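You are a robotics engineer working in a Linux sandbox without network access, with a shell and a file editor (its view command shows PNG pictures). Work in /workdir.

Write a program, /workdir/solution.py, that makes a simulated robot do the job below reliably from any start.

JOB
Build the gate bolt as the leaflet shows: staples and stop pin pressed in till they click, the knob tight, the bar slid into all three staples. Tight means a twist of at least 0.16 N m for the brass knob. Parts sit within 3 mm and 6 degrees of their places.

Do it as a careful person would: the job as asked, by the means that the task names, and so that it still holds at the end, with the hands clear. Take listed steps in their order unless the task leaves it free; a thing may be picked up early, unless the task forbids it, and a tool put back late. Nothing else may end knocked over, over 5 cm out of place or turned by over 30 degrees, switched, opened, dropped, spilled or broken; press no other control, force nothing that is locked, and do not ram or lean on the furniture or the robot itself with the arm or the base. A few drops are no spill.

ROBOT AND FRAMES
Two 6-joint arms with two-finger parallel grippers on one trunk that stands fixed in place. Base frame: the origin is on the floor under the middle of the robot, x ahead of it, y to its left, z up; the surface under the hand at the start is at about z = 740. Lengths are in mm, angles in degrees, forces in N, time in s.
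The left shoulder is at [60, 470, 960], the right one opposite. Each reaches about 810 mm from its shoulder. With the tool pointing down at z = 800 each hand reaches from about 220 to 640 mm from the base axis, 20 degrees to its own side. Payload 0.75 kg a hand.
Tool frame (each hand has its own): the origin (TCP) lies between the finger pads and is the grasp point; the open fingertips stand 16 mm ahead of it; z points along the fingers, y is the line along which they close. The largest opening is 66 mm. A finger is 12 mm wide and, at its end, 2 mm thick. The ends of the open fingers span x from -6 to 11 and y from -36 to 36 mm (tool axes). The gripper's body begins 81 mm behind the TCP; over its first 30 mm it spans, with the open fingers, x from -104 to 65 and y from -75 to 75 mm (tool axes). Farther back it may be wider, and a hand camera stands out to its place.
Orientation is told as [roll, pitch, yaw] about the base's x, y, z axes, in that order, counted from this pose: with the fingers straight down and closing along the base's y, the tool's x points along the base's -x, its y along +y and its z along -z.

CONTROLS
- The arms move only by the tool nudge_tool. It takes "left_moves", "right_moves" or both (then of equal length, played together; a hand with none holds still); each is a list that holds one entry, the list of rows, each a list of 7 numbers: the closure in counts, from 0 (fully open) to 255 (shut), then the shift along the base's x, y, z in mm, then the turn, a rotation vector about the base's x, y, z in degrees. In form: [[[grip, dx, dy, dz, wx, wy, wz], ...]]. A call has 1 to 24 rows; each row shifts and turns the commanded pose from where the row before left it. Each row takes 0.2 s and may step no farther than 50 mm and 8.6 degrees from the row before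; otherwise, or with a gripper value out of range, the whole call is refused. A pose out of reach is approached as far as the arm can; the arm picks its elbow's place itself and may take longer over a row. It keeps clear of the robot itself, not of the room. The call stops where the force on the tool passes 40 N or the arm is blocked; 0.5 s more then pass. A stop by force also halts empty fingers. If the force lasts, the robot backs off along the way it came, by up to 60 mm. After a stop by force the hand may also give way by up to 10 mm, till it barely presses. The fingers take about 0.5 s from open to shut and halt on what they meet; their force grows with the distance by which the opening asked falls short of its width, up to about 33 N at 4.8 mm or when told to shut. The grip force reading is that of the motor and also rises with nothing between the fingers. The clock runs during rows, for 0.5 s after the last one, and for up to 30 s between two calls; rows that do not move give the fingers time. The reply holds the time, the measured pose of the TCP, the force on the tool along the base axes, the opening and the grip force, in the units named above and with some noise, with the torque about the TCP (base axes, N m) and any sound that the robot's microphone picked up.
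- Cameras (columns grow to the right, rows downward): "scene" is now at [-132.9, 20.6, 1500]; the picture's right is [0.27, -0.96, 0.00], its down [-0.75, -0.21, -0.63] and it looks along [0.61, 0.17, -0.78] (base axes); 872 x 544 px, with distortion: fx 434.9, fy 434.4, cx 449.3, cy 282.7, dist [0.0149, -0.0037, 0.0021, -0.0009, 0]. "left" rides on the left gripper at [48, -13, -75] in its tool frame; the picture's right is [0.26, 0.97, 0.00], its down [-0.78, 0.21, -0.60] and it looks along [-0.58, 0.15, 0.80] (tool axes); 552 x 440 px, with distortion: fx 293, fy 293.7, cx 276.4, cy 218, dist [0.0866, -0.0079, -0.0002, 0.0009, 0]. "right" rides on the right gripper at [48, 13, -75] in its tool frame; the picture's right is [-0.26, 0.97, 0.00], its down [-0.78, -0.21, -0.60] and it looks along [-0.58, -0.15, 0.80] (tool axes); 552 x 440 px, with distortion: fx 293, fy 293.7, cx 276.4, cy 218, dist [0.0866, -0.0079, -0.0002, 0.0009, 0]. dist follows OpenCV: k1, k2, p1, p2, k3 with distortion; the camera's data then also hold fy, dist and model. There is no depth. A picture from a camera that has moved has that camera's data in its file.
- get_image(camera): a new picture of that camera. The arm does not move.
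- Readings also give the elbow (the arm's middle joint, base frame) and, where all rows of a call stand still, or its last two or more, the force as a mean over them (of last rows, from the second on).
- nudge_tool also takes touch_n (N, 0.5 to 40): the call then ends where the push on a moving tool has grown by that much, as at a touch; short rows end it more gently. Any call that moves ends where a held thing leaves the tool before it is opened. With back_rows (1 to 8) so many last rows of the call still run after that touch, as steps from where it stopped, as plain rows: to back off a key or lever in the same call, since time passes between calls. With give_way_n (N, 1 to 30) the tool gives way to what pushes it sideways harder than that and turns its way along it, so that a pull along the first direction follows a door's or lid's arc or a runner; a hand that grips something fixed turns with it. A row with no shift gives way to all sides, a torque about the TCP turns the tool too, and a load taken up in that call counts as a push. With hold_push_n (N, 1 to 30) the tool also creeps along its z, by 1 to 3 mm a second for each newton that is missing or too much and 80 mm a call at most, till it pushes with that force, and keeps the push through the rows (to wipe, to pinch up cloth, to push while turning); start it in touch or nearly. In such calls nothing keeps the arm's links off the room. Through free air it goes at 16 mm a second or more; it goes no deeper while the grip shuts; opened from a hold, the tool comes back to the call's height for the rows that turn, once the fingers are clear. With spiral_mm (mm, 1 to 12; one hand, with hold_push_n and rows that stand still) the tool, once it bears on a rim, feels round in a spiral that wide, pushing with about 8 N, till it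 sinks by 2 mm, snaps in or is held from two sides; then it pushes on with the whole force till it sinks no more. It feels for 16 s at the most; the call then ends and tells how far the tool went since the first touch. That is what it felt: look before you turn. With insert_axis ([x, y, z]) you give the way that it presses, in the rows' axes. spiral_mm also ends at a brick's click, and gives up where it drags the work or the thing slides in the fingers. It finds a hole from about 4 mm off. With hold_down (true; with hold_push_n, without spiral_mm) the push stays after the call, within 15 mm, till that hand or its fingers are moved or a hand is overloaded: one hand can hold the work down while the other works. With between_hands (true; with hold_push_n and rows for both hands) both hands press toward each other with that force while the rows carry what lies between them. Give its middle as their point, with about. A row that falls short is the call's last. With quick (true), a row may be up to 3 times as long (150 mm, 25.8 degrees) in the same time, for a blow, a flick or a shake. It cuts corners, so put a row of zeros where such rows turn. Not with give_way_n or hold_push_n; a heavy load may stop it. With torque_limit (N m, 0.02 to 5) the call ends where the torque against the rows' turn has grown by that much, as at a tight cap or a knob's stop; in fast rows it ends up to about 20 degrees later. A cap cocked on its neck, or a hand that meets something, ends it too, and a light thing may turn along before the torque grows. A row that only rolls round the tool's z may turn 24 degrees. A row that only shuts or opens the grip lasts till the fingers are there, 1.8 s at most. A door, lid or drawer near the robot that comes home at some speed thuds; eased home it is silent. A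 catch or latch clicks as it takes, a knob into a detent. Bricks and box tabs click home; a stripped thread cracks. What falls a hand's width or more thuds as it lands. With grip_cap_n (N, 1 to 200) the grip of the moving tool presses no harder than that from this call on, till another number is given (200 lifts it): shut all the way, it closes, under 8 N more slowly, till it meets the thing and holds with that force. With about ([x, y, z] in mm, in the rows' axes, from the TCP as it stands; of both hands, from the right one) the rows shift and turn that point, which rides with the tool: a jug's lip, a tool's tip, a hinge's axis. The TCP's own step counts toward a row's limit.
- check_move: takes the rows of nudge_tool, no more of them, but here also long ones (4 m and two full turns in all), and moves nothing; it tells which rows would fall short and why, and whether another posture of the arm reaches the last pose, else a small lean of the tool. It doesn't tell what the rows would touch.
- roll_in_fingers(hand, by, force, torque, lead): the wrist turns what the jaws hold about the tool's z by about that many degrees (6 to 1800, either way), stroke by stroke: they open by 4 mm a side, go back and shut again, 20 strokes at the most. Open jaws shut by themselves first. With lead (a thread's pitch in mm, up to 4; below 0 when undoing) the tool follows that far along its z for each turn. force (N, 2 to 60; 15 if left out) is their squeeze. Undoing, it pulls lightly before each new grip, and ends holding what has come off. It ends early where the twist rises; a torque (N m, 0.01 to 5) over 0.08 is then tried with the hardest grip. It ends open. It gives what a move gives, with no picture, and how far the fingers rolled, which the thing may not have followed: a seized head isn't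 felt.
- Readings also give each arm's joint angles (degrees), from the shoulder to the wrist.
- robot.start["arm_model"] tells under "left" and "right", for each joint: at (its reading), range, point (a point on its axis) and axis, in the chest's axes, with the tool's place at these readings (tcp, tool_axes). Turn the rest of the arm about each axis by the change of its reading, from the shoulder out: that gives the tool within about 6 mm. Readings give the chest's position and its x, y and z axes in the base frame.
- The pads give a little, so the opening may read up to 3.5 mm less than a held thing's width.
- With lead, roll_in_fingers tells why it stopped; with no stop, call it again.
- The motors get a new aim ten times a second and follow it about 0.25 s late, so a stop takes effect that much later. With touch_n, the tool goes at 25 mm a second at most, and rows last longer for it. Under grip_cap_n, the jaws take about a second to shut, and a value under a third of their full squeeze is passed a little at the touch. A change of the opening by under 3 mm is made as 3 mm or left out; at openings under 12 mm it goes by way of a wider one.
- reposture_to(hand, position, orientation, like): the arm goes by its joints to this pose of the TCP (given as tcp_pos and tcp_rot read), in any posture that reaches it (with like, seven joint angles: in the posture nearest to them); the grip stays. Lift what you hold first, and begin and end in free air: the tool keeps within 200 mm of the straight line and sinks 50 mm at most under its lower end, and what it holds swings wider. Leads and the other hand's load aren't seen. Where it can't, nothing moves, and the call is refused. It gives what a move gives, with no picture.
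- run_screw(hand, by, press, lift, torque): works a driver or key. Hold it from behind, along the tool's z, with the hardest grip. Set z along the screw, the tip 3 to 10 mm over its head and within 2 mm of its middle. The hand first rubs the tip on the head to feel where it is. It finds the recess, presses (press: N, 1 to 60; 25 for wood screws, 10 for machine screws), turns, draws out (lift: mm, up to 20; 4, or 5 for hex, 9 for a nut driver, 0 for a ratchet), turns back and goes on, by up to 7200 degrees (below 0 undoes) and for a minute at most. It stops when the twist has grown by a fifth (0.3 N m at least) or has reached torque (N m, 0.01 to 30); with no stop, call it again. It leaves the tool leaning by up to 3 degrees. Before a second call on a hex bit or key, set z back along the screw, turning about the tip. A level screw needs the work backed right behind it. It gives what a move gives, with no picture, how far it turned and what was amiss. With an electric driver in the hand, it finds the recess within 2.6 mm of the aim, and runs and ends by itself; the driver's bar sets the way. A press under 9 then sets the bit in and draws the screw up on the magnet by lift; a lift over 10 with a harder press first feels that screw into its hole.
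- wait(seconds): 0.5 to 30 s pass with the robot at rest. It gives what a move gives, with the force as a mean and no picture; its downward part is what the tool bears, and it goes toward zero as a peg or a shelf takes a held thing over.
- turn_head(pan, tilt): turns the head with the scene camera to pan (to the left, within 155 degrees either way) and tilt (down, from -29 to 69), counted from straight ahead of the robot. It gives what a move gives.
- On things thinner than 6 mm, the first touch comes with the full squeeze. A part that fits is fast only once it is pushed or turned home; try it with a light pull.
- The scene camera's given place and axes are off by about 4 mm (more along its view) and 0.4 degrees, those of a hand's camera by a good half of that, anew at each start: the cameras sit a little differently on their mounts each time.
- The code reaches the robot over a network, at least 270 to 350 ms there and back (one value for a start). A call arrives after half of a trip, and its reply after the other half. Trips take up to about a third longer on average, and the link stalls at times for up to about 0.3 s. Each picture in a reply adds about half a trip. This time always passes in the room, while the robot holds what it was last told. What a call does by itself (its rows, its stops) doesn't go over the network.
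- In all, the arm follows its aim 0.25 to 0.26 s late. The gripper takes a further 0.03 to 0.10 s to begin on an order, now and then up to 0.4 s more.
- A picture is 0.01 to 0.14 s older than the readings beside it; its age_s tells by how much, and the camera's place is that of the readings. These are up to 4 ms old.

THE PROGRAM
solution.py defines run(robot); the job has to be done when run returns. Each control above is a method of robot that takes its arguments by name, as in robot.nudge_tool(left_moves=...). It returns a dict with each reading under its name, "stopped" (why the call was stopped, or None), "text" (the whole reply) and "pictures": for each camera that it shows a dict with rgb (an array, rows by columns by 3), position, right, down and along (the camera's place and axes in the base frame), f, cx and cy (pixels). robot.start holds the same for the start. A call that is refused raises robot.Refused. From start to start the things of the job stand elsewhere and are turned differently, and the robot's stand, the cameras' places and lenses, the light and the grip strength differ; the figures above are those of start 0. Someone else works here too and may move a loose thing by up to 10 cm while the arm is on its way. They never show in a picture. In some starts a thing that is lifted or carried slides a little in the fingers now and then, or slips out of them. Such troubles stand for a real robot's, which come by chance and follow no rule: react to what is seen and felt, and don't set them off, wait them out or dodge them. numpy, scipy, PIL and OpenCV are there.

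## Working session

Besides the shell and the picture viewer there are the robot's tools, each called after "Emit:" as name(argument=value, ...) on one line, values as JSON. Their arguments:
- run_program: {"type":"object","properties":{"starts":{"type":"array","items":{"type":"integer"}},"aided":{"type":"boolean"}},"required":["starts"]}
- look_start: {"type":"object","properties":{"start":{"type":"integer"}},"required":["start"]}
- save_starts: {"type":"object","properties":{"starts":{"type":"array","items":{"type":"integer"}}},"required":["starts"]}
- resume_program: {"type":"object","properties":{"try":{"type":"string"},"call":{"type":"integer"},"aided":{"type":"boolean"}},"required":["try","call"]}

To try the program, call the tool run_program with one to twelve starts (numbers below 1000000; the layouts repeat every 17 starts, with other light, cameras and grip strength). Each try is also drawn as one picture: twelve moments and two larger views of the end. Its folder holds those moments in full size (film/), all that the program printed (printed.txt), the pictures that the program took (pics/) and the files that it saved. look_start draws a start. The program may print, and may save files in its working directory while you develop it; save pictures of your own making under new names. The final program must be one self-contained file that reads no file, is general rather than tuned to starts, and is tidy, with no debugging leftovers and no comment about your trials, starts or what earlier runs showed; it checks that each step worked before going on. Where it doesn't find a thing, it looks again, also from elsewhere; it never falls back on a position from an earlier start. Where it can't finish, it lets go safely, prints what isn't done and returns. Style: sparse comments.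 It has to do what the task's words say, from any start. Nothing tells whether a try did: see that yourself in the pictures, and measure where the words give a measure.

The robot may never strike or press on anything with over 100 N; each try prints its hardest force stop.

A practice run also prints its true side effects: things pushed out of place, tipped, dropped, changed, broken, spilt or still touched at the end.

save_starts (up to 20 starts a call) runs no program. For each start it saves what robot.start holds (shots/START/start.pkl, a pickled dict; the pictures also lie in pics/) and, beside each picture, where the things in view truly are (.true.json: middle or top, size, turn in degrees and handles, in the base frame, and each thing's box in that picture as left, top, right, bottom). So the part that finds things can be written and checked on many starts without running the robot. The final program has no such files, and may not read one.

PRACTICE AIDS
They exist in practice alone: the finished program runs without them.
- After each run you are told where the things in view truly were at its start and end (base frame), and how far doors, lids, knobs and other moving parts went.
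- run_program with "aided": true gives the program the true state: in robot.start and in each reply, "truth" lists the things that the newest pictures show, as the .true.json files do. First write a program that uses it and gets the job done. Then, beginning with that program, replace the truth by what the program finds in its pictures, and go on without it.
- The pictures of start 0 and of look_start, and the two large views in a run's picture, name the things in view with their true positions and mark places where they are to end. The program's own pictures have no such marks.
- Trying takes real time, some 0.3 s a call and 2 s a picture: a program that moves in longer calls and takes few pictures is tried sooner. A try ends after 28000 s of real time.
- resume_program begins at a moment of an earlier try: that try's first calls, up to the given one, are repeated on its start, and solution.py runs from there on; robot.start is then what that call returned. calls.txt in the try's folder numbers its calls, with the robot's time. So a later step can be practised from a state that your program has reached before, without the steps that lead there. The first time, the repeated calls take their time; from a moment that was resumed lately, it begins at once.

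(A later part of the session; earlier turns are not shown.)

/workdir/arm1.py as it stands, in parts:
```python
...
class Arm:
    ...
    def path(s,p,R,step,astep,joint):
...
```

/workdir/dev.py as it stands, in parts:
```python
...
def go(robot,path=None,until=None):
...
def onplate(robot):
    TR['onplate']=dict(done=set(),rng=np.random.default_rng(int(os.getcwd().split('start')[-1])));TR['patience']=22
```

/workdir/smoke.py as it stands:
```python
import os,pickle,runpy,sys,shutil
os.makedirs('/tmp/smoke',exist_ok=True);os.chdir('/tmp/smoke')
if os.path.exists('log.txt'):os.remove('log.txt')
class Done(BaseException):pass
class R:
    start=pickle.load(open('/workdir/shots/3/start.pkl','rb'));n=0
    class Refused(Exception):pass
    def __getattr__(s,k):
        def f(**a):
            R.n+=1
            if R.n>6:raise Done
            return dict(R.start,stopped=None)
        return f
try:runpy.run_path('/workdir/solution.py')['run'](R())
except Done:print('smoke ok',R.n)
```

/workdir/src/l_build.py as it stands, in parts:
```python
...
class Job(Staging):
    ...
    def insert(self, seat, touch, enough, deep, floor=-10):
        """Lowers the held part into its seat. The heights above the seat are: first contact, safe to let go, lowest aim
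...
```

```bash
cd /workdir && cat dev.py && cat S I L && cat src/l_build.py
```

```text
import sys,pickle,glob,time,json,os
for _f in sorted(glob.glob('/workdir/src/*.py')): exec(compile(open(_f).read(),_f,'exec'))
np.set_printoptions(precision=2,suppress=True,linewidth=170)
def log(*a):
    with open('log.txt','a') as f: print(*a,file=f)
def draw(v,shape,z=2,im=None,col=(0,0,255),M=np.eye(4)):
    if im is None:im=cv2.resize((255*(v.rgb[:,:,::-1]/255)**.75).astype(np.uint8),None,fx=z,fy=z,interpolation=cv2.INTER_CUBIC)
    for u in v.outline(shape,M)[1]:cv2.circle(im,tuple(np.round(((u+.5)*z-.5)*8).astype(int)),5,col,-1,cv2.LINE_AA,3)
    return im
def cut(im,uv,z,w,h=None):
    h=h or w;return cv2.getRectSubPix(im,(w,h),(float(uv[0]*z),float(uv[1]*z)))
def sheet(ims,cols,out='/workdir/v/a.png'):
    ims=list(ims)
    H=max(i.shape[0] for i in ims);W=max(i.shape[1] for i in ims)
    ims=[np.pad(i,((0,H-i.shape[0]),(0,W-i.shape[1]),(0,0))) for i in ims]
    while len(ims)%cols:ims.append(np.zeros_like(ims[0]))
    cv2.imwrite(out,np.vstack([np.hstack(ims[k:k+cols]) for k in range(0,len(ims),cols)]))
def pack(v):
    return dict(rgb=v.rgb,position=v.told[:3,3],right=v.told[:3,0],down=v.told[:3,1],along=v.told[:3,2],f=v.K[0,0],fy=v.K[1,1],cx=v.K[0,2],cy=v.K[1,2],dist=v.dist,extra={k:getattr(v,k) for k in ('camera','state','eye','opening','tool','hidden') if hasattr(v,k)})
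def unpack(p):
    v=View(p);v.__dict__.update(p.get('extra',{}));return v
def roughmask(v):
    m=((v.maps['steel']>.6)&(v.maps['light']<np.percentile(v.maps['light'],2)+1.1)).astype(np.uint8);t=np.zeros_like(m)
    for poly in ([(0,110),(180,110),(180,170),(20,440),(0,440)],[(320,195),(335,162),(380,165),(552,260),(552,440),(380,440)]):
        p=np.array(poly)
        if v.camera=='right':p=p*[-1,1]+[552,0]
        cv2.fillPoly(t,[p],1)
    v.hidden=cv2.dilate(m&t,np.ones((7,7),np.uint8));return v
class Counted:
    def __init__(s,r,n=0):s.r=r;s.n=n;s.start=r.start;s.Refused=r.Refused
    def __getattr__(s,k):
        if k.startswith('__') or k in('r','truth','last'):raise AttributeError(k)
        f=getattr(s.r,k)
        def g(**a):
            s.n+=1;r=f(**a);s.last=r
            if isinstance(r,dict) and r.get('truth'):s.truth=r['truth']
            return r
        return g
    def __getstate__(s):return {'n':s.n}
    def __setstate__(s,d):s.__dict__.update(d)

KIND={'oak show board':BOARD,'back plate':BACK,'keeper plate':KEEPER,'slide bar':BAR,'guide staple':STAPLE,'brass knob':KNOB,'stop pin':PIN,'plate rest':REST,'staple rack':RACK}
NAME={'oak show board':'board','back plate':'back plate','keeper plate':'keeper plate','slide bar':'bar','guide staple':'staple','brass knob':'knob','stop pin':'pin','plate rest':'rest','staple rack':'rack'}
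def from_truth(t):
    n=t['name'];c=np.array(t['centre'],float);Z=turn(z=t['yaw'])
    if n=='leaflet':return None
    if n in('guide staple','brass knob','stop pin'):M=pose(c)@Z@turn(y=90)@shift(z={'g':-1.1,'b':-12.8,'s':-5}[n[0]])
    elif n=='oak show board':M=pose([c[0],c[1],768])@Z
    elif n=='slide bar':M=pose(c)@Z
    else:M=pose(c)@Z@shift(z=-t['size'][2]/2)
    return KINDS[NAME[n]].at(M)
def snap(a,name):
    v=a.look();pickle.dump(pack(v),open(f'view_{name}.pkl','wb'));return v
def show(a,tag=''):
    r=a.reply;h=a.hand
    log(tag,'tip',apply(a.tool,TIP),'F',np.array(r[h+'_wrist_force']),'M',np.array(r[h+'_moment']),'o',a.opening,'g',r[h+'_grasp_force'],'t',r['t'],'stop',r['stopped'])
def save(name,robot,*state):pickle.dump((robot.n,state),open(f'ck_{name}.pkl','wb'));log('ck',name,robot.n)
def tru(robot,name):
    return [(t['centre'],t['yaw'],t['tilt'],t['foot_top_z']) for t in robot.truth if name in t['name']]
def film(a,name,shapes=()):
    v=snap(a,name);im=draw(v,[],2)
    for s in shapes:im=draw(v,s,2,im)
    cv2.imwrite(f'f_{name}.png',im);return v

def best(a,cands):
    return max(cands,key=lambda c:min(a.ease(c[0]),25)-c[1])[0]
def sound(a):
    t=[l for l in a.reply['text'].split('\n') if not l.startswith(('left','right','chest','head','t:'))]
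    if t:log('   TEXT',t)
def load(robot,path):
    n,state=pickle.load(open('/workdir/runs/'+path+'.pkl','rb'));state[0].place_bases();return (Counted(robot,n),*state)
def resume_arm(robot,h,cal):
    a=Arm(robot,h,cal);a.grip=int(np.clip(255*(1-a.opening/65.9),0,255)) if robot.start[h+'_grasp_force']<10 else 255;return a

# ---- tracing
import traceback
_fit=fit;TR={'job_step':'','n':0,'depth':0,'fits':[],'job':None}
def fit(views,shape,guess,spread,reaches=NEAR,start=None):
    f=_fit(views,shape,guess,spread,reaches,start);TR['fits'].append((views,shape,guess,f));TR['fits']=TR['fits'][-200:];return f
def brief(x):
    if isinstance(x,Arm):return x.hand
    if isinstance(x,Thing):return x.name+str(np.round(x.centre).astype(int))
    if isinstance(x,Grip):return f'grip(z{np.round(x.pose[:3,2],2)},o{x.opening:.0f},w{x.weight:.2f})'
    if isinstance(x,np.ndarray) and x.shape==(4,4):return f'@{np.round(x[:3,3],1)}'
    if isinstance(x,np.ndarray):return str(np.round(x,1)) if x.size<8 else '[..]'
    if isinstance(x,list) and len(x)>4:return ''
    if isinstance(x,(tuple,list)):return '('+','.join(map(brief,x[:4]))+')'
    if isinstance(x,(float,np.floating)):return f'{x:.2f}'
    if isinstance(x,(int,str,bool,np.bool_)) or x is None:return str(x)
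    return type(x).__name__
def traced(cls,name,pics=False,after=None):
    if not hasattr(cls,name):return
    f=getattr(cls,name)
    def g(self,*a,**k):
        n0=self.robot.n;ind='  '*TR['depth'];t0=time.process_time()
        if pics:TR['fits']=[]
        if name=='see_board' and TR['depth']>0 and not pics:return f(self,*a,**k)
        if name in HEAD:log(f'{ind}{n0} > {name}',*map(brief,a))
        TR['depth']+=1;r=None
        try:
            r=f(self,*a,**k);return r
        except Trouble as e:
            r='!! '+str(e);raise
        finally:
            TR['depth']-=1;dt=time.process_time()-t0
            if self.robot.n>n0 or name not in('park','open_to'):log(f'{ind}{n0}-{self.robot.n} {name}',*([] if name in HEAD else map(brief,a)),'=>',brief(r),after(self,a,k) if after else '',f'cpu{dt:.1f}' if dt>1.5 else '')
            if pics and TR['fits']:
                by={}
                for x in TR['fits']:
                    key=(len(x[1]),id(x[0][0].rgb))
                    if key not in by or x[3].score>=by[key][3].score:by[key]=x
                ims={}
                for vs,sh,gs,ft in by.values():
                    log(f'{ind}    fit[{len(sh)}]x{len(TR["fits"])} s={ft.score:.2f} n={ft.count} d=',np.r_[ft.pose[:3,3]-gs[:3,3],rotvec(ft.pose[:3,:3]@gs[:3,:3].T)].round(1))
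                    for v in vs:ims[id(v.rgb)]=draw(v,sh,1.5,ims.get(id(v.rgb)),M=ft.pose)
                for j,im in enumerate(ims.values()):cv2.imwrite(f'f{self.robot.n:04d}_{name}{j}.jpg',im)
                pickle.dump([([pack(v) for v in vs],sh,gs,ft.pose) for vs,sh,gs,ft in by.values()],open(f'v{self.robot.n:04d}_{name}.pkl','wb'))
    g.__name__=name;setattr(cls,name,g)
HEAD=('wipe','feel_seat','pick','move','fetch','insert','press','put_down','pull','slide','recover','seek','make_room','turn_over','drag','tighten','let_go')
for _n in HEAD+('plan_move','park','turn_knob','unthread','choose_builder','calibrate'):traced(Job,_n)
for _n in('examine','confirm','sight','see_bar','knob_height','sight_mark','review','find_bore'):traced(Job,_n,True)
_sb=Job.see_board
def _sb2(job,*v):
    B=job.board.pose;_sb(job,*v);log('  '*TR['depth'],'see_board s=%.2f'%TR['fits'][-1][3].score,untwist(inv(B)@job.board.pose).round(1))
Job.see_board=_sb2
def _miss(a,ar,k):
    pt=k.get('point',next((x for x in ar[1:] if isinstance(x,np.ndarray)),TIP));return f"miss {a.miss(ar[0],pt).round(1)} F{a.reply[a.hand+'_wrist_force']}"
traced(Arm,'settle',after=_miss);traced(Arm,'creep',after=_miss);traced(Arm,'travel',after=lambda a,ar,k:f'q{a.q.round(0)} t{a.reply["t"]}')
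traced(Arm,'shove');traced(Arm,'open_to',after=lambda a,ar,k:f'o={a.opening}')
_read=Arm.read
def _r(a,reply):
    n=len(a.sounds);_read(a,reply)
    if a.sounds[n:] or reply.get('stopped'):log('      ***',a.robot.n,a.sounds[n:],reply.get('stopped'))
Arm.read=_r
def keep(job,name):
    pickle.dump(job,open(f'ck_{name}.pkl','wb'));log('=== ck',name,job.robot.n)
Job.set_knob=Job.g=None
def restore(robot,path):
    job=pickle.load(open('/workdir/runs/'+path+'.pkl','rb'));job.robot.__init__(robot,job.robot.n)
    for t in job.things+job.lost+[a.part for a in(job.left,job.right) if a.part]:
        if t.name in KINDS and t.name not in WOOD:t.__dict__.update(KINDS[t.name].at(t.pose).__dict__)
    job.__dict__.setdefault('shunned',collections.deque(maxlen=4));job.__dict__.setdefault('fruitless',collections.deque(maxlen=60))
    job.__dict__.setdefault('wipes',0);job.__dict__.setdefault('destined',(None,None));job.__dict__.setdefault('surveyed',job.todo[0][0]!='find the board')
    for a in job.arms:
        if not hasattr(a,'field'):a.field=View(job.robot.get_image(camera=a.hand)['pictures'][a.hand]).seen_from(MOUNT[a.hand]).without(fingers(66),4)
    job.things=[ROBOT if t.name=='robot' else t for t in job.things]
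    return job
def truth(job,*names):
    job.robot.get_image(camera='scene')
    log('TRUTH',[(t['name'],t['centre'],t['yaw'],t['tilt'],t['foot_top_z']) for t in job.robot.truth if any(n in t['name'] for n in names)])
def one(job,name):return min((t for t in job.things if t.name==name),key=lambda t:-t.centre[1])
_send=Arm.send
def _s(a,aims,*ar,**k):
    r=_send(a,aims,*ar,**k)
    if TR['job_step']=='screw_the_knob_in' and a.grip==255 and not a.part and a.opening>20:log('         tw',a.robot.n,'q6 %.1f aim %.1f'%(a.q[5],a.aim[5]),a.reply[a.hand+'_moment'],a.reply[a.hand+'_wrist_force'],a.opening)
    if TR.get('verbose') or abs(a.aim-a.q).max()>7:log('       send',a.robot.n,len(aims),'aim',a.aim.round(1),'q',a.q.round(1),'raw',a.reply[a.hand+'_joint angles'],[l for l in a.reply['text'].split('\n') if not l.startswith(('left_','right_','chest','head','t:'))])
    return r
Arm.send=_s
def resync(a):
    q=a.q.copy();r=a.reply;h=a.hand
    a.read(a.robot.reposture_to(hand=h,position=r[h+'_tcp_pos'],orientation=r[h+'_tcp_rot'],like=r[h+'_joint angles']));a.aim=q;a.bias=a.aim-a.q;log('resync',a.bias)
def retry(job,f,n=3):
    for k in range(n):
        try:return f()
        except Trouble as e:
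            log('TROUBLE',e)
            if k==n-1:raise
            for a in(job.left,job.right):
                if a.part:
                    if a.opening>3:raise
                    job.things.append(a.part);a.part=None
                if a.tip[2]<830:a.open_to(40);a.rise(40)

class Enough(Exception):pass
_attempt=Job.attempt
def _att(job,step,*a):
    name=TR['job_step']=job.todo[0][0].replace(' ','_');log('\n#####',name,job.robot.n,'t',job.builder.reply['t'],'real',round(time.time()-TR.setdefault('t0',time.time())),'cpu',round(time.process_time()));keep(job,name)
    def st(*a):
        try:return step(*a)
        except Trouble as e:
            log('TROUBLE',job.robot.n,name,e);TR['troubles']=TR.get('troubles',0)+1
            if TR['troubles']>TR.get('patience',14) or job.robot.n>3000:raise Enough(str(e))
            raise
    return _attempt(job,st,*a)
Job.attempt=_att
def print(*a,**k):
    import builtins
    if not(a and str(a[0]).startswith(('Trying','The knob bore'))):builtins.print(*a,**k)
def final(job):
    r=job.robot.get_image(camera='scene')
    if r.get('truth'):
        b=[t for t in r['truth'] if 'board' in t['name']][0];B=pose((*b['centre'][:2],768),(0,0,b['yaw']))
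        log('FINAL',[(NAME.get(t['name']),apply(inv(B),t['centre']).round(1).tolist(),t['tilt']) for t in r['truth'] if NAME.get(t['name']) not in(None,)+WOOD])
def go(robot,path=None,until=None):
    job=restore(robot,path) if path else Job(Counted(robot))
    if path:
        job.todo=[('screw the knob in',) if t[0]=='tighten the knob' else t for t in job.todo if t[0]!='set the knob']
        steps=list(job.steps());job.todo=[([s for s in steps if s[0]==t[0]]+[t])[0] for t in job.todo]
    if until:job.todo=job.todo[:[s[0] for s in job.todo].index(until)+1]
    try:job.build();print('BUILT');log('BUILT')
    except (Trouble,Enough) as e:print('GAVE UP',job.todo[0][0],e);log('GAVE UP',e)
    except Exception:log(traceback.format_exc());print('CRASH',traceback.format_exc()[-300:])
    keep(job,'end');job.withdraw();final(job);return job
Job.g=lambda s:None
_follow=Arm.follow;_travel=Arm.travel
def _tv(a,M,things):
    J=TR.get('inject')
    if J and a.part and TR['job_step'] not in J['done'] and J['rng'].random()<J['p'] and J['n']<J['most']:
        path=a.route(a.joints(M),things);B=[t for t in things if t.name=='board'][0]
        if B.distance(apply(M,TIP)[None],200)<90 and norm((apply(M,TIP)-B.centre)[:2])<200 and TR['job_step']!='bring_the_board_within_reach':
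            k=max(1,int(round(len(path)*J['rng'].uniform(.6,1.05))));a.follow(path[:k]);J['done'].add(TR['job_step']);J['n']+=1
            where=apply(inv(B.pose)@a.tool@a.hold,a.part.middle)
            a.open_to(a.opening+14);a.follow(a.line(shift(z=25)@a.tool));a.open_to(0)
            r=a.robot.get_image(camera='scene');T=[(apply(inv(B.pose),t['centre']).round().tolist(),t['tilt']) for t in r.get('truth',[]) if NAME.get(t['name'])==a.part.name]
            log('INJECT',a.robot.n,a.part.name,'at',where.round(),'truth',T);raise Trouble('injected drop')
    return _travel(a,M,things)
Arm.travel=_tv
def inject(robot,p,most):
    TR['inject']=dict(p=p,most=most,n=0,done=set(),rng=np.random.default_rng(int(os.getcwd().split('start')[-1])));TR['patience']=22

_insert=Job.insert
def _ins(job,seat,*a,**k):
    J=TR.get('onplate');arm=job.builder
    if J and arm.part.name=='staple' and TR['job_step'] not in J['done']:
        J['done'].add(TR['job_step']);B=job.board;r=J['rng']
        near=r.random()<.25;off=pose(B.pose[:3,:3]@[r.uniform(-22,22),r.uniform(-14,14),0]*(not near))
        arm.travel(off@job.over(seat,r.uniform(28,40)),job.things)
        if near:arm.settle(job.over(seat,26),1,2);job.sight();arm.settle(job.over(seat,19),1,2)
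        where=apply(inv(B.pose)@arm.tool@arm.hold,arm.part.middle)
        arm.open_to(arm.opening+14);arm.follow(arm.line(shift(z=25)@arm.tool));arm.open_to(0)
        where_is(job,'INJECT %s at %s'%(arm.part.name,where.round()));raise Trouble('injected drop')
    return _insert(job,seat,*a,**k)
Job.insert=_ins
def where_is(job,tag):
    r=job.robot.get_image(camera='scene');B=job.board
    log(tag,job.robot.n,'truth',[(NAME[t['name']],apply(inv(B.pose),t['centre']).round().tolist(),t['tilt']) for t in r.get('truth',[]) if NAME.get(t['name']) in('staple','board') and norm(apply(inv(B.pose),t['centre'])[:2]/[200,130])<1.3])
_wipe=Job.wipe
def _wp(job):
    _wipe(job);job.park(job.builder);where_is(job,'WIPED')
Job.wipe=_wp
def onplate(robot):
    TR['onplate']=dict(done=set(),rng=np.random.default_rng(int(os.getcwd().split('start')[-1])));TR['patience']=22
#!/bin/bash
# S run: summary of all starts of a run
for d in /workdir/runs/$1_start*; do echo "== $(basename $d) $(grep -E '^BUILT|^GAVE|Traceback' $d/log.txt | head -1) $(grep '^#####' $d/log.txt | tail -1 | cut -d' ' -f3-)"
< truncated lines 246-336 >
...t in self.built:
            self.stand_in('staple', [shift(x, 0, 5) @ turn(z=yaw) for yaw in (0, 180)], (16, 12, 7))
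        self.press_home('staple', x)

    def fit_pin(self):
        if (PIN_X, 'pin') not in self.built:
            self.stand_in('pin', [shift(PIN_X) @ turn(z=yaw) for yaw in range(0, 360, 15)], (14, 9.5, 5))
        self.press_home('pin', PIN_X)

    def press(self, place, hardest):
        """Presses with the shut fingers on a place of the board until something clicks.
        Returns how high above it they then are, and whether it did click."""
        arm, top = self.builder, apply(self.board.pose, place)
        G = self.plan_touch(arm, top)
        if G is None:
            raise Trouble('there is no room to press')
        point, relative = apply(inv(G), top), inv(self.board.pose) @ G
        self.shunned.append(shift(z=5) @ G)
        self.use(arm).open_to(0)
        arm.travel(shift(z=40) @ G, self.things)
        self.see_board(arm.look())
        G = self.board.pose @ relative
        arm.settle(shift(z=12) @ G, 1.0, 2, point)
        arm.creep(shift(z=1.5) @ G, point)
        free, before = arm.bias, len(self.sounds)
        for force in range(7, hardest + 1, 6):
            here = shift(z=-arm.miss(G, point)[2]) @ G
            aim = arm.trim(here, point, np.array([2, 2, 1, 3, 3, 3])) + arm.lean(-force * EZ, point)
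            if arm.send([(arm.aim + aim) / 2, aim], still=4) or self.sounds[before:] or arm.miss(G, point)[2] > 4:
                break
        height = -arm.miss(G, point)[2]
        arm.relax(free)
        arm.rise(30)
        return height, any('snap' in sound or 'click' in sound for sound in self.sounds[before:])

    def press_home(self, name, x, tries=3):
        """A part that does not click may be home already; then its height tells."""
        part, seat = self.built[x, name]
        for n in range(4):
            height, clicked = self.press(apply(seat, (0, 0, part.hi[:, 2].max())), 37 if name == 'pin' else 25 + 3 * n)
            if clicked or (n + 1 >= tries and -3 < height < 1.2):
                return
        if height < 0:
            self.lost.append(part.at(self.board.pose @ self.built.pop((x, name))[1]))
            self.reshape_board()
        raise Trouble(f'the {name} does not click home')

    def start_bar(self):
        """Guides the bar through the first staple, its nose down on the plate, until the plate can bear it."""
        arm, bar = self.builder, self.named('bar')[0]
        at = lambda x, height, y=0: self.over(shift(x, y, 11) @ turn(y=2), height)
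        if self.fetch(bar, [shift(-163, 0, 11)], [shift(x, 0, 11) for x in range(-140, 50, 3)]) is None:
            return
        arm.travel(at(-163, 40), self.things)
        arm.settle(at(-163, 16), 1.5, 2.5)
        self.sight()
        nose, way = apply(arm.hold, (87, 0, 0)), self.board.pose[:3, 0]
        arm.settle(at(-163, 6), 0.8, 1.0, nose)
        for y in (0, 0, 0.8, -0.8, 1.6, -1.6):
            arm.settle(at(-161, 2.6, y), 0.7, 0.7, nose)
            if arm.creep(at(-136, 2.6, y), nose, 2.5, way) < 6:
                break
        else:
            arm.settle(at(-165, 3), 1.5, 1.5, nose)
            raise Trouble('the bar does not enter the staple')
        try:
            for x, height in ((-116, 1.8), (-98, 1.2), (-80, 0.8)):
                arm.creep(at(x, height, y), TIP, 5, way)
        finally:
            self.release(arm)
        arm.rise(40)
        self.see_bar(bar, BORE)

    def see_bar(self, bar, feature):
        """Measures by its bore or its knob how far the bar is slid in."""
        x, views = (inv(self.board.pose) @ bar.pose)[0, 3], []
        for _ in range(2):
            views.append(self.view_of(self.builder, apply(bar.pose, (BORE_X, 0, 6)), unlike=views))
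        self.see_board(*[view.without(placed(BAR + feature, bar.pose), 3) for view in views])
        B = self.board.pose
        A = adjoint(pose(r=B[:3, :3]))
        doubt = A @ np.diag([4, 0.8, 0.1, 0.1, 0.1, 0.1]) ** 2 @ A.T
        found = best_fit(fit(views, feature, B @ shift(x + d, 0, 11), doubt, (7, 5, 3, 2)) for d in (0, 5, -5, 10, -10))
        if found.score < 0.45:
            raise Trouble('the bar is not where it was put')
        bar.pose = found.pose
        return (inv(B) @ bar.pose)[0, 3]

    def slide(self, bar, stroke):
        """Pushes the bar at one end with the shut fingers, so that it finds its own way through the staples."""
        arm, way = self.builder, self.board.pose[:3, 0] * np.sign(stroke)
        end = apply(bar.pose, (-95 * np.sign(stroke), 0, -1.5))
        options = []
        for sign, tilt in itertools.product((1, -1), range(-16, 33, 8)):
            across = np.cross(EZ, way)
            G = grasp(end, rot(-across * tilt) @ -EZ, across * sign)
            lead = ((apply(G, PUSHER) - end) @ way).max()
            options.append((pose(-way * (lead + 5)) @ G, 1 - abs(tilt - 10) / 60))
        ends = lambda G: (G, pose(way * (abs(stroke) + 5)) @ G)
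        choice = best_of(options, lambda o: o[1] * min(arm.ease(*ends(o[0])), 14),
                         lambda o: o[1] * (8 + min(self.leeway(G, 0, bar) for G in ends(o[0]))))
        if choice is None:
            raise Trouble('the bar is out of reach')
        G = choice[0]
        arm.open_to(0)
        arm.travel(shift(z=30) @ G, self.things)
        with self.trying(G):
            self.reach_down(arm, G)
        free = arm.bias
        bar.pose = pose(way * (arm.shove(G, way, abs(stroke) + 5) - 5)) @ bar.pose
        arm.bias = free
        arm.follow(arm.line(pose(-5 * way) @ arm.tool))
        arm.rise(30)

    def slide_home(self, feature):
        bar, extra, last = self.named('bar')[0], 0, 0
        for n in range(7):
            stroke = BAR_X - self.see_bar(bar, feature)
            if abs(stroke) < 1 + 0.2 * n:
                return
            extra, last = min(extra + abs(stroke) / 2, 1.5) if stroke * last > 0 else 0, stroke
            self.slide(bar, stroke + (0.8 + extra) * np.sign(stroke))
        raise Trouble('the bar does not slide home')

    def bore(self):
        return inv(self.board.pose) @ self.named('bar')[0].pose @ shift(BORE_X, 0, 6)

    def fit_knob(self):
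        knob = self.named('knob')[0]
        if self.knob_height(knob) > 8.5:
            self.put_in(knob, [self.bore() @ turn(z=yaw) for yaw in range(0, 360, 15)], (7, 6.85, 3, 4))
            if self.knob_height(knob) > 8.5:
                raise Trouble('the knob does not stand in the bore')
        self.tighten(knob)
        if self.knob_height(knob) > 2.5:
            raise Trouble('the knob is not down on the bar')

    def knob_height(self, knob):
        """Measures how high the knob stands in the bore. Out of it, its height counts as endless."""
        bar, seat, views = self.named('bar')[0], self.board.pose @ self.bore(), []
        while len(views) < 4 and norm(knob.centre - seat[:3, 3]) < 30:
            for _ in range(2):
                views.append(self.view_of(self.builder, apply(seat, (0, 0, 20)), unlike=views))
            self.see_board(*[view.without(bar.solid + knob.solid, 3) for view in views[-2:]])
            found = best_fit(fit(views[-2:], KNOB, seat @ shift(z=z), [2.5, 2.5, 3, 3, 3, 0.1]) for z in (0, 5))
            off = untwist(inv(seat) @ found.pose)
            if found.score > 0.6 and norm(off[:2]) < 6 and norm(off[3:5]) < 12 and off[2] > -2.5:
                knob.pose, bar.pose = found.pose, bar.pose @ shift(off[0])
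                return off[2]
        return np.inf

    def twist_reading(self):
        return self.builder.reply[self.builder.hand + '_moment'][2]

    def tighten(self, knob):
        """Screws the knob in from above, a wrist's turn at a time."""
        arm, frictions = self.builder, []
        spin, middle = SIDE[arm.hand] * np.eye(6)[5], np.zeros(3)
        seat = (self.board.pose @ self.bore())[2, 3]
        for _ in range(14):
            G = pose(apply(knob.pose, (0, 0, 10)) + TIP[2] * EZ, DOWN[:3, :3])
            if arm.ease(G @ turn(z=-arm.joints(G) @ spin)) < 0:
                raise Trouble('the knob is out of reach')
            G = G @ turn(z=-158 - arm.joints(G) @ spin)
            arm.open_to(44)
            if norm(arm.miss(G, middle)[:3]) > 8:
                arm.travel(shift(z=30) @ G, self.things)
            else:
                arm.follow(arm.sweep(arm.q - (158 + arm.q @ spin) * spin))
            arm.settle(G, 0.7, 1.2, middle)
            arm.send([arm.aim + 3 * spin], still=3)
            frictions.append(self.twist_reading())
            arm.open_to(0)
            if not 21 < arm.opening < 29:
                raise Trouble('the grip on the knob failed')
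            arm.send([arm.aim + arm.lean(-4 * EZ)])
            start, borne = arm.q @ spin, self.turn_knob(spin, np.median(frictions))
            knob.pose = shift(z=max(seat - knob.pose[2, 3], (start - arm.q @ spin) / 360)) @ knob.pose
            if borne > TIGHT:
                break
        else:
            raise Trouble('the knob does not get tight')
        print(f'The knob bore a twist of {borne:.2f} N m.')
        arm.open_to(44)
        arm.rise(40)

    def turn_knob(self, spin, friction):
        """One stroke, in small steps once the knob resists. Returns the greatest twist that it bore."""
        arm, peak, small = self.builder, 0, 0
        while arm.aim @ spin < 155 and peak < FIRM:
            if small:
                arm.send([arm.aim + spin], still=4)
                small -= 1
                peak = max(peak, self.twist_reading() - friction)
            else:
                stopped = arm.send([arm.aim + a * spin for a in np.arange(4, min(80, 160 - arm.aim @ spin), 4)], torque_limit=0.1)
                small = 18 * bool(stopped or self.twist_reading() - friction > 0.11)
            if arm.opening < 21:
                raise Trouble('the knob has left the fingers')
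            if small == 1 and peak > TIGHT:
                break
        return peak

    def attempt(self, step, *args):
        for _ in range(10):
            try:
                if self.troubled:
                    self.recover()
                return step(*args)
            except (Trouble, self.robot.Refused) as trouble:
                print(f'Trying again, as {trouble}.')
                self.troubled = True
        raise Trouble('it went wrong too often')

    def recover(self):
        for arm in self.arms:
            self.let_go(arm)
        if self.surveyed:
            before = self.board.pose
            self.review()
            for part in self.things:
                if part.carry and (abs(apply(inv(before), part.centre) - 25 * EZ) < (150, 58, 25)).all():
                    part.pose = self.board.pose @ inv(before) @ part.pose
            try:
                self.seek(*map(copy.copy, self.lost))
            except Trouble:
                if self.built and any(part.name in SMALL for part in self.lost) and not self.feel_seat():
                    self.wipe()
                raise
        self.troubled = False

    def feel_seat(self):
        """A small part that was lost over its seat may have dropped into it. Then it clicks home under the fingers."""
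        part, seat = self.destined
        clicked = part in self.lost and self.press(apply(seat, (0, 0, part.hi[:, 2].max())), 25)[1]
        if clicked:
            self.lost.remove(part)
            self.build_in(part, seat)
        return clicked

    def wipe(self):
        """Steel does not show on steel, so whatever may lie on the plates is pushed off them, each time in another direction."""
        side, self.wipes = (0, 1, -1)[self.wipes % 3], self.wipes + 1
        if side:
            strokes = [((x, -33 * side, 12), (x, 47 * side, 12)) for x in np.linspace(-77.5, 124.5, 10)]
        else:
            first = max([x + 22 for x, name in self.built if name == 'staple'], default=-95)
            strokes = [((first, y, 12), (140, y, 12)) for y in (9, -9)]
        for stroke in strokes:
            self.brush(*apply(self.board.pose, np.array(stroke)))

    def brush(self, start, end):
        """Draws the shut fingers from one point to another, if there is room, until they meet resistance."""
        arm, length = self.use(self.builder), norm(end - start)
        way = (end - start) / length
        path = lambda grip: [pose(way * d) @ grip.pose for d in np.arange(0, length + 1, 8)]
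        grip = best_of([grip for across in (way, np.cross(EZ, way)) for grip in grips(start, -EZ, across, 0, LEANS[:7], (0,))],
                       lambda grip: grip.weight * min(arm.ease(*path(grip)[::2]), 10),
                       lambda grip: grip.weight * min(self.leeway(G, 0) for G in path(grip)))
        if grip:
            arm.open_to(0)
            arm.travel(shift(z=25) @ grip.pose, self.things)
            with contextlib.suppress(Trouble):
                self.reach_down(arm, grip.pose)
                for G in path(grip)[1:]:
                    arm.follow(arm.line(G, 4))
                    if arm.miss(G)[:3] @ way > 4:
                        break
            arm.rise(25)

    def steps(self):
        yield 'find the board', self.survey
        yield 'find the parts', self.seek
        yield 'choose an arm', self.choose_builder
        yield 'bring the board within reach', self.bring_board
        yield 'lay the back plate on its pegs', self.lay_plate, 'back plate', -10
        yield 'lay the keeper plate on its pegs', self.lay_plate, 'keeper plate', 102
        for n, x in enumerate(STAPLE_X, 1):
            yield f'press staple {n} in', self.fit_staple, x
        yield 'start the bar', self.start_bar
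        yield 'slide the bar in', self.slide_home, BORE
        yield 'screw the knob in', self.fit_knob
        yield 'bring the bar back to its place', self.slide_home, placed(KNOB, shift(BORE_X, 0, 6))
        yield 'press the stop pin in', self.fit_pin

    def build(self):
        while self.todo:
            self.attempt(*self.todo[0][1:])
            self.todo.pop(0)
            if any('pop' in sound for sound in self.sounds):
                self.todo[:0] = [(f'press the {name} home again', self.press_home, name, x, 1)
                                 for x, name in self.built if name in SMALL]
            for memory in (self.sounds, self.shunned, self.fruitless):
                memory.clear()

    def withdraw(self):
        for arm in self.arms:
            try:
                self.let_go(arm)
                self.park(arm)
            except (Trouble, self.robot.Refused) as trouble:
                print(f'The {arm.hand} hand is not parked, as {trouble}.')


def run(robot):
    job = Job(robot)
    try:
        job.build()
        print('The gate bolt is built.')
    except Exception as trouble:
        print(f'Giving up, as {trouble}. Not done:', ', '.join(step[0] for step in job.todo) + '.')
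    finally:
        job.withdraw()
```

```bash
cd /workdir && cat > solution.py <<'E'
import sys;sys.path.insert(0,'/workdir')
from dev import *
def run(robot):
    onplate(robot);go(robot,None,'press staple 3 in')
E
python3 smoke.py
```

```text
Traceback (most recent call last):
  File "/workdir/smoke.py", line 14, in <module>
    try:runpy.run_path('/workdir/solution.py')['run'](R())
        ~~~~~~~~~~~~~~~~~~~~~~~~~~~~~~~~~~~~~~~~~~~~~^^^^^
  File "/workdir/solution.py", line 4, in run
    onplate(robot);go(robot,None,'press staple 3 in')
    ~~~~~~~^^^^^^^
  File "/workdir/dev.py", line 242, in onplate
    TR['onplate']=dict(done=set(),rng=np.random.default_rng(int(os.getcwd().split('start')[-1])));TR['patience']=22
                                                            ~~~^^^^^^^^^^^^^^^^^^^^^^^^^^^^^^^^
ValueError: invalid literal for int() with base 10: '/tmp/smoke'
```

Emit:
run_program(starts=[126,150,151,152,153,154], aided=true)

```text
start 126: the program ran to its end; ended at 6026 s after 2610 calls; force stops 0; side effects: none; picture: runs/060_start126/film.png
truly, at the start (base frame, mm): oak show board middle [542.0, -3.0, 758.0], turned -87.0 degrees; back plate middle [515.0, 388.0, 751.0], turned 169.0 degrees; keeper plate middle [430.0, 550.0, 742.0], turned 31.0 degrees; slide bar middle [353.0, 125.0, 746.0], turned 97.0 degrees; guide staple middle [470.0, -386.0, 747.0], turned 83.0 degrees; guide staple middle [302.0, -293.0, 747.0], turned 7.0 degrees; guide staple middle [552.0, -262.0, 747.0], turned 4.0 degrees; brass knob middle [330.0, -43.0, 753.0], turned -73.0 degrees; stop pin middle [325.0, -161.0, 748.0], turned -38.0 degrees; staple rack middle [370.0, -180.0, 752.0], turned -90.0 degrees; plate rest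 middle [402.0, 354.0, 747.0], turned -99.0 degrees
truly, at the end (base frame, mm): oak show board middle [511.0, 167.0, 758.0], turned -117.0 degrees; back plate middle [516.0, 177.0, 770.0], turned -117.0 degrees; keeper plate middle [465.0, 76.0, 770.0], turned -118.0 degrees; slide bar middle [353.0, 125.0, 746.0], turned 97.0 degrees; guide staple middle [476.0, 97.0, 780.0], turned -91.0 degrees; guide staple middle [536.0, 216.0, 774.0], turned 63.0 degrees; guide staple middle [495.0, 136.0, 774.0], turned 64.0 degrees; brass knob middle [330.0, -43.0, 753.0], turned -73.0 degrees; stop pin middle [325.0, -161.0, 748.0], turned -38.0 degrees; plate rest middle [402.0, 354.0, 747.0], turned -99.0 degrees; staple rack middle [370.0, -180.0, 752.0], turned -90.0 degrees
GAVE UP press staple 3 in it went wrong too often

start 150: the program ran to its end; ended at 7277 s after 3005 calls; force stops 0; side effects: none; picture: runs/060_start150/film.png
truly, at the start (base frame, mm): oak show board middle [511.0, -42.0, 758.0], turned -95.0 degrees; back plate middle [339.0, -6.0, 742.0], turned -122.0 degrees; keeper plate middle [581.0, 233.0, 742.0], turned 152.0 degrees; slide bar middle [351.0, 284.0, 760.0], turned -91.0 degrees; guide staple middle [564.0, -299.0, 747.0], turned 172.0 degrees; guide staple middle [293.0, -302.0, 747.0], turned 124.0 degrees; guide staple middle [296.0, -144.0, 747.0], turned 161.0 degrees; brass knob middle [438.0, -255.0, 753.0], turned 69.0 degrees; stop pin middle [390.0, -118.0, 748.0], turned 118.0 degrees; staple rack middle [370.0, -280.0, 752.0], turned -90.0 degrees; plate rest middle [362.0, 242.0, 747.0], turned -85.0 degrees
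truly, at the end (base frame, mm): oak show board middle [502.0, 222.0, 758.0], turned -84.0 degrees; back plate middle [501.0, 232.0, 770.0], turned 97.0 degrees; keeper plate middle [514.0, 121.0, 770.0], turned 97.0 degrees; slide bar middle [351.0, 284.0, 760.0], turned -91.0 degrees; guide staple middle [514.0, 121.0, 774.0], turned 97.0 degrees; guide staple middle [506.0, 188.0, 774.0], turned -84.0 degrees; guide staple middle [496.0, 277.0, 774.0], turned 96.0 degrees; brass knob middle [438.0, -255.0, 753.0], turned 69.0 degrees; stop pin middle [390.0, -118.0, 748.0], turned 118.0 degrees; staple rack middle [370.0, -280.0, 752.0], turned -90.0 degrees; plate rest middle [362.0, 242.0, 747.0], turned -85.0 degrees
BUILT

start 151: the program ran to its end; ended at 3186 s after 1443 calls; force stops 0; side effects: none; picture: runs/060_start151/film.png
truly, at the start (base frame, mm): oak show board middle [566.0, -16.0, 758.0], turned -91.0 degrees; back plate middle [368.0, 379.0, 753.0], turned 49.0 degrees; keeper plate middle [345.0, 174.0, 756.0], turned -176.0 degrees; slide bar middle [593.0, 228.0, 746.0], turned -154.0 degrees; guide staple middle [295.0, -233.0, 747.0], turned 68.0 degrees; guide staple middle [376.0, 41.0, 747.0], turned -43.0 degrees; guide staple middle [458.0, 5.0, 747.0], turned 140.0 degrees; brass knob middle [358.0, -79.0, 753.0], turned 65.0 degrees; stop pin middle [475.0, -229.0, 748.0], turned -83.0 degrees; staple rack middle [370.0, -280.0, 752.0], turned -90.0 degrees; plate rest middle [370.0, 238.0, 747.0], turned -99.0 degrees
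truly, at the end (base frame, mm): oak show board middle [518.0, 268.0, 758.0], turned -95.0 degrees; back plate middle [519.0, 279.0, 770.0], turned -95.0 degrees; keeper plate middle [510.0, 166.0, 770.0], turned 85.0 degrees; slide bar middle [585.0, 458.0, 746.0], turned 0.0 degrees; guide staple middle [510.0, 167.0, 774.0], turned 84.0 degrees; guide staple middle [515.0, 233.0, 774.0], turned 84.0 degrees; guide staple middle [523.0, 323.0, 774.0], turned 84.0 degrees; brass knob middle [358.0, -79.0, 753.0], turned 65.0 degrees; stop pin middle [475.0, -229.0, 748.0], turned -83.0 degrees; staple rack middle [370.0, -280.0, 752.0], turned -90.0 degrees; plate rest middle [354.0, 240.0, 747.0], turned -96.0 degrees
BUILT

start 152: the program ran to its end; ended at 3306 s after 1344 calls; force stops 1, the hardest at 40 N; side effects: none; picture: runs/060_start152/film.png
truly, at the start (base frame, mm): oak show board middle [590.0, -94.0, 758.0], turned 107.0 degrees; back plate middle [507.0, 357.0, 756.0], turned 96.0 degrees; keeper plate middle [503.0, 173.0, 756.0], turned -54.0 degrees; slide bar middle [326.0, 74.0, 746.0], turned -108.0 degrees; guide staple middle [448.0, -44.0, 747.0], turned -85.0 degrees; guide staple middle [308.0, -97.0, 747.0], turned 122.0 degrees; guide staple middle [569.0, -315.0, 747.0], turned -81.0 degrees; brass knob middle [383.0, -130.0, 753.0], turned 22.0 degrees; stop pin middle [467.0, -168.0, 748.0], turned -15.0 degrees; staple rack middle [353.0, -271.0, 752.0], turned -93.0 degrees; plate rest middle [507.0, 240.0, 747.0], turned -71.0 degrees
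truly, at the end (base frame, mm): oak show board middle [483.0, -188.0, 758.0], turned 84.0 degrees; back plate middle [482.0, -198.0, 770.0], turned -96.0 degrees; keeper plate middle [493.0, -86.0, 770.0], turned 84.0 degrees; slide bar middle [326.0, 74.0, 746.0], turned -108.0 degrees; guide staple middle [477.0, -243.0, 774.0], turned -96.0 degrees; guide staple middle [493.0, -87.0, 774.0], turned 84.0 degrees; guide staple middle [486.0, -153.0, 774.0], turned -96.0 degrees; brass knob middle [383.0, -130.0, 753.0], turned 22.0 degrees; stop pin middle [388.0, -71.0, 748.0], turned -88.0 degrees; staple rack middle [353.0, -271.0, 752.0], turned -93.0 degrees
BUILT

start 153: the program ran to its end; ended at 4130 s after 1800 calls; force stops 0; side effects: none; picture: runs/060_start153/film.png
truly, at the start (base frame, mm): oak show board middle [558.0, 98.0, 758.0], turned -86.0 degrees; back plate middle [403.0, 539.0, 753.0], turned 66.0 degrees; keeper plate middle [351.0, 354.0, 757.0], turned 44.0 degrees; slide bar middle [515.0, 417.0, 754.0], turned -168.0 degrees; guide staple middle [357.0, 183.0, 747.0], turned 163.0 degrees; guide staple middle [573.0, -258.0, 747.0], turned 4.0 degrees; guide staple middle [314.0, 8.0, 747.0], turned -56.0 degrees; brass knob middle [302.0, -158.0, 753.0], turned -145.0 degrees; stop pin middle [343.0, -347.0, 748.0], turned -60.0 degrees; staple rack middle [370.0, -180.0, 752.0], turned -90.0 degrees; plate rest middle [381.0, 389.0, 747.0], turned -72.0 degrees; leaflet middle [770.0, 124.0, 873.0], turned -96.0 degrees
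truly, at the end (base frame, mm): oak show board middle [510.0, 179.0, 758.0], turned -112.0 degrees; back plate middle [514.0, 189.0, 770.0], turned 68.0 degrees; keeper plate middle [472.0, 85.0, 770.0], turned -113.0 degrees; slide bar middle [515.0, 417.0, 754.0], turned -168.0 degrees; guide staple middle [497.0, 147.0, 774.0], turned 68.0 degrees; guide staple middle [472.0, 85.0, 774.0], turned 68.0 degrees; guide staple middle [531.0, 230.0, 774.0], turned 67.0 degrees; brass knob middle [302.0, -158.0, 753.0], turned -145.0 degrees; stop pin middle [343.0, -347.0, 748.0], turned -60.0 degrees; plate rest middle [381.0, 389.0, 747.0], turned -72.0 degrees; staple rack middle [370.0, -180.0, 752.0], turned -90.0 degrees
BUILT

start 154: the program ran to its end; ended at 3322 s after 1484 calls; force stops 0; side effects: none; picture: runs/060_start154/film.png
truly, at the start (base frame, mm): oak show board middle [617.0, 75.0, 758.0], turned 93.0 degrees; back plate middle [386.0, 53.0, 742.0], turned -88.0 degrees; keeper plate middle [338.0, 427.0, 752.0], turned 43.0 degrees; slide bar middle [601.0, 393.0, 746.0], turned 49.0 degrees; guide staple middle [393.0, -456.0, 747.0], turned -49.0 degrees; guide staple middle [475.0, -156.0, 747.0], turned 56.0 degrees; guide staple middle [481.0, -55.0, 747.0], turned 140.0 degrees; brass knob middle [312.0, -34.0, 753.0], turned -157.0 degrees; stop pin middle [321.0, -304.0, 748.0], turned 81.0 degrees; staple rack middle [370.0, -230.0, 752.0], turned -90.0 degrees; plate rest middle [398.0, 363.0, 747.0], turned -110.0 degrees
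truly, at the end (base frame, mm): oak show board middle [530.0, 261.0, 758.0], turned 58.0 degrees; back plate middle [525.0, 253.0, 770.0], turned 58.0 degrees; keeper plate middle [585.0, 348.0, 770.0], turned 57.0 degrees; slide bar middle [581.0, 461.0, 746.0], turned -31.0 degrees; guide staple middle [585.0, 347.0, 774.0], turned -122.0 degrees; guide staple middle [549.0, 291.0, 774.0], turned -123.0 degrees; guide staple middle [501.0, 215.0, 774.0], turned -122.0 degrees; brass knob middle [312.0, -34.0, 753.0], turned -157.0 degrees; stop pin middle [321.0, -304.0, 748.0], turned 81.0 degrees; plate rest middle [398.0, 363.0, 747.0], turned -110.0 degrees; staple rack middle [370.0, -230.0, 752.0], turned -90.0 degrees
BUILT
```

```bash
cd /workdir; for s in 126 150 151 152 153 154; do echo "=== $s"; ./I 060_start$s | cut -c1-230 | head -40; done
```

```text
=== 126
== 060_start126
TROUBLE 173 lay_the_keeper_plate_on_its_pegs the keeper plate has moved
INJECT staple at [-55.  -0.  25.] 280  [([-55, -1, 8], 0)]
284-380 seek  staple is nowhere to be seen  
INJECT staple at [35.  1. 25.] 511  [([35, 0, 8], 0)]
516-606 seek  staple is nowhere to be seen  
INJECT staple at [64. -1. 22.] 737  [([74, -0, 12], 90), ]
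742-837 seek  staple is nowhere to be seen  
WIPED 874  [([77, 1, 12], 91), ]
877-958 seek  staple is nowhere to be seen  
WIPED 1121  [([76, 1, 12], 91), ]
1124-1213 seek  staple is nowhere to be seen  
WIPED 1383  [([76, -1, 12], 90), ]
1386-1472 seek  staple is nowhere to be seen  
WIPED 1508  [([77, -0, 12], 91), ]
1511-1611 seek  staple is nowhere to be seen  
WIPED 1769  [([77, -0, 12], 91), ]
1772-1885 seek  staple is nowhere to be seen  
WIPED 2061  [([74, -2, 12], 90), ]
2103-2223 seek  staple is nowhere to be seen  
TROUBLE 2223 press_staple_3_in the staple is nowhere to be seen
2227-2311 seek  staple is nowhere to be seen  
WIPED 2351  [([79, 1, 12], 90), ]
2354-2439 seek  staple is nowhere to be seen  
WIPED 2607  [([78, 1, 12], 91), ]
=== 150
== 060_start150
INJECT staple at [-55.   1.  26.] 314  [('board', [2, -7, -10], 0), ([-53, -6, 8], 0)]
319-460 seek  staple is nowhere to be seen  
INJECT staple at [45. 12. 39.] 587  [('board', [2, -7, -10], 0), ([28, 7, 12], 90), ]
592-724 seek  staple is nowhere to be seen  
WIPED 797  [('board', [2, -6, -10], 0), ([64, 16, 11], 90), ]
800-969 seek  staple is nowhere to be seen  
WIPED 1158  [('board', [2, -6, -10], 0), ([44, 49, 7], 90), ([-53, -6, 7], 0)]
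INJECT staple at [81.  2. 33.] 1302  [('board', [1, -6, -10], 0), ([108, -7, 12], 90), ]
1306-1457 seek  staple is nowhere to be seen  
WIPED 1627  [('board', [2, -7, -10], 0), ([103, -11, 12], 90), ]
1630-1802 seek  staple is nowhere to be seen  
WIPED 1850  [('board', [2, -7, -10], 0), ([111, -8, 13], 92), ]
1853-1983 seek  staple is nowhere to be seen  
WIPED 2164  [('board', [3, -6, -10], 0), ([103, 7, 12], 90), ]
2167-2330 seek  staple is nowhere to be seen  
WIPED 2506  [('board', [2, -7, -10], 0), ([105, -29, 15], 119), ]
2523-2662 seek  staple is nowhere to be seen  
TROUBLE 2662 press_staple_3_in the staple is nowhere to be seen
2666-2838 seek  staple is nowhere to be seen  
WIPED 2896  [('board', [3, -7, -10], 0), ([127, -44, 10], 95), ]
=== 151
== 060_start151
INJECT staple at [-62.   2.  33.] 307  [('board', [3, -1, -10], 0), ([-127, -1, 7], 90)]
INJECT staple at [ 27. -20.  41.] 437  [('board', [4, -1, -10], 0), ([13, -110, -5], 129), ]
TROUBLE 491 press_staple_2_in the grip on the staple failed
INJECT staple at [103.  -9.  55.] 641  [('board', [4, -1, -10], 0), ([54, -11, 20], 121), ]
646-755 seek  staple is nowhere to be seen  
WIPED 802  [('board', [4, -1, -10], 0), ([51, -21, 20], 123), ]
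805-919 seek  staple is nowhere to be seen  
WIPED 1085  [('board', [4, -1, -10], 0), ([50, -22, 17], 106), ]
1088-1182 seek  staple is nowhere to be seen  
WIPED 1362  [('board', [4, -1, -11], 0), ([41, -45, 6], 91), ([39, -1, 5], 0), ([-51, 0, 5], 0)]
=== 152
== 060_start152
INJECT staple at [-55.   0.  25.] 430  [('board', [19, -0, -10], 0), ([-36, 1, 8], 0)]
436-623 seek  staple is nowhere to be seen  
INJECT staple at [49. 12. 40.] 753  [('board', [19, -1, -10], 0), ([70, 12, 22], 0), ([-139, -114, -22], 90)]
758-916 seek  staple is nowhere to be seen  
WIPED 999  [('board', [19, -0, -10], 0), ([161, 16, 9], 85), ([-139, -114, -21], 90)]
INJECT staple at [105.   9.  40.] 1177  [('board', [19, 1, -10], 0), ([210, -17, -21], 90), ]
TROUBLE 1237 press_staple_3_in the staple has moved
=== 153
== 060_start153
TROUBLE 273 press_staple_1_in the held thing left the tool
INJECT staple at [-52. -15.  34.] 308  [([-33, -14, 12], 90)]
312-411 seek  staple is nowhere to be seen  
WIPED 492  [([37, -3, 12], 90)]
495-584 seek  staple is nowhere to be seen  
WIPED 802  [([62, 48, 7], 90)]
TROUBLE 941 press_staple_2_in the held thing left the tool
INJECT staple at [ 54. -14.  31.] 1012  [([67, -22, 10], 72), ]
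1034-1135 seek  staple is nowhere to be seen  
TROUBLE 1135 press_staple_2_in the staple is nowhere to be seen
1175-1277 seek  staple is nowhere to be seen  
TROUBLE 1277 press_staple_2_in the staple is nowhere to be seen
INJECT staple at [72. -2. 18.] 1433  [([92, -6, 12], 90), ]
1438-1529 seek  staple is nowhere to be seen  
WIPED 1720  [([81, -27, 10], 80), ]
=== 154
== 060_start154
INJECT staple at [-54.   6.  25.] 281  [([-27, 8, 12], 90)]
285-392 seek  staple is nowhere to be seen  
WIPED 466  [([46, -3, 12], 90)]
469-582 seek  staple is nowhere to be seen  
WIPED 793  [([31, 40, 10], 90)]
INJECT staple at [13. 16. 34.] 917  [([36, 85, -11], 180), ]
INJECT staple at [85.  9. 36.] 1071  [([121, 24, 7], 91), ]
1075-1190 seek  staple is nowhere to be seen  
WIPED 1356  [([121, 25, 7], 91), ]
```

```bash
cd /workdir && ls runs/059_start143 | head -40; cat runs/059_start143/printed.txt | tail; sed -n 1,60p runs/059_start143/calls.txt | cut -c1-200
```

```text
calls.txt
ck_end.pkl
ck_find_the_board.pkl
ck_find_the_parts.pkl
f0006_sight_mark0.jpg
f0009_sight_mark0.jpg
f0011_sight_mark0.jpg
f0013_sight_mark0.jpg
f0021_sight_mark0.jpg
f0024_sight_mark0.jpg
f0026_sight_mark0.jpg
f0029_sight_mark0.jpg
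f0031_sight_mark0.jpg
f0034_sight_mark0.jpg
f0037_sight_mark0.jpg
f0040_sight_mark0.jpg
f0042_sight_mark0.jpg
f0045_sight_mark0.jpg
f0047_sight_mark0.jpg
f0049_sight_mark0.jpg
f0053_sight_mark0.jpg
f0056_sight_mark0.jpg
f0059_sight_mark0.jpg
f0061_sight_mark0.jpg
f0071_examine0.jpg
f0071_examine1.jpg
f0079_examine0.jpg
f0079_examine1.jpg
f0087_examine0.jpg
f0087_examine1.jpg
f0095_examine0.jpg
f0095_examine1.jpg
f0104_examine0.jpg
f0104_examine1.jpg
f0112_examine0.jpg
f0112_examine1.jpg
f0121_examine0.jpg
f0121_examine1.jpg
f0189_examine0.jpg
f0189_examine1.jpg
GAVE UP find the parts it went wrong too often
1 1.5 s turn_head
2 6.3 s nudge_tool
3 10.0 s nudge_tool
4 10.4 s get_image
5 16.9 s nudge_tool
6 17.2 s get_image
7 23.9 s nudge_tool
8 27.2 s nudge_tool
9 27.5 s get_image
10 31.9 s nudge_tool
11 32.3 s get_image
12 36.5 s nudge_tool
13 36.8 s get_image
14 39.9 s nudge_tool
15 41.4 s nudge_tool
16 42.8 s turn_head
17 48.7 s nudge_tool
18 50.8 s nudge_tool
19 51.1 s get_image
20 58.0 s nudge_tool
21 58.3 s get_image
22 64.8 s nudge_tool
23 67.5 s nudge_tool
24 67.9 s get_image
25 72.4 s nudge_tool
26 72.7 s get_image
27 79.0 s nudge_tool
28 83.3 s nudge_tool
29 83.7 s get_image
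30 89.5 s nudge_tool
31 89.9 s get_image
32 96.3 s nudge_tool
33 101.1 s nudge_tool
34 101.5 s get_image
35 107.8 s nudge_tool
36 111.1 s nudge_tool
37 111.5 s get_image
38 115.9 s nudge_tool
39 119.5 s nudge_tool
40 119.9 s get_image
41 125.7 s nudge_tool
42 126.0 s get_image
43 132.9 s nudge_tool
44 138.5 s nudge_tool
45 138.9 s get_image
46 145.2 s nudge_tool
47 145.6 s get_image
48 151.6 s nudge_tool
49 152.0 s get_image
50 159.1 s nudge_tool
51 165.0 s nudge_tool
52 167.3 s nudge_tool
53 167.6 s get_image
54 174.2 s nudge_tool
55 175.5 s nudge_tool
56 175.8 s get_image
57 182.5 s nudge_tool
58 183.7 s nudge_tool
59 184.1 s get_image
60 191.1 s nudge_tool
```

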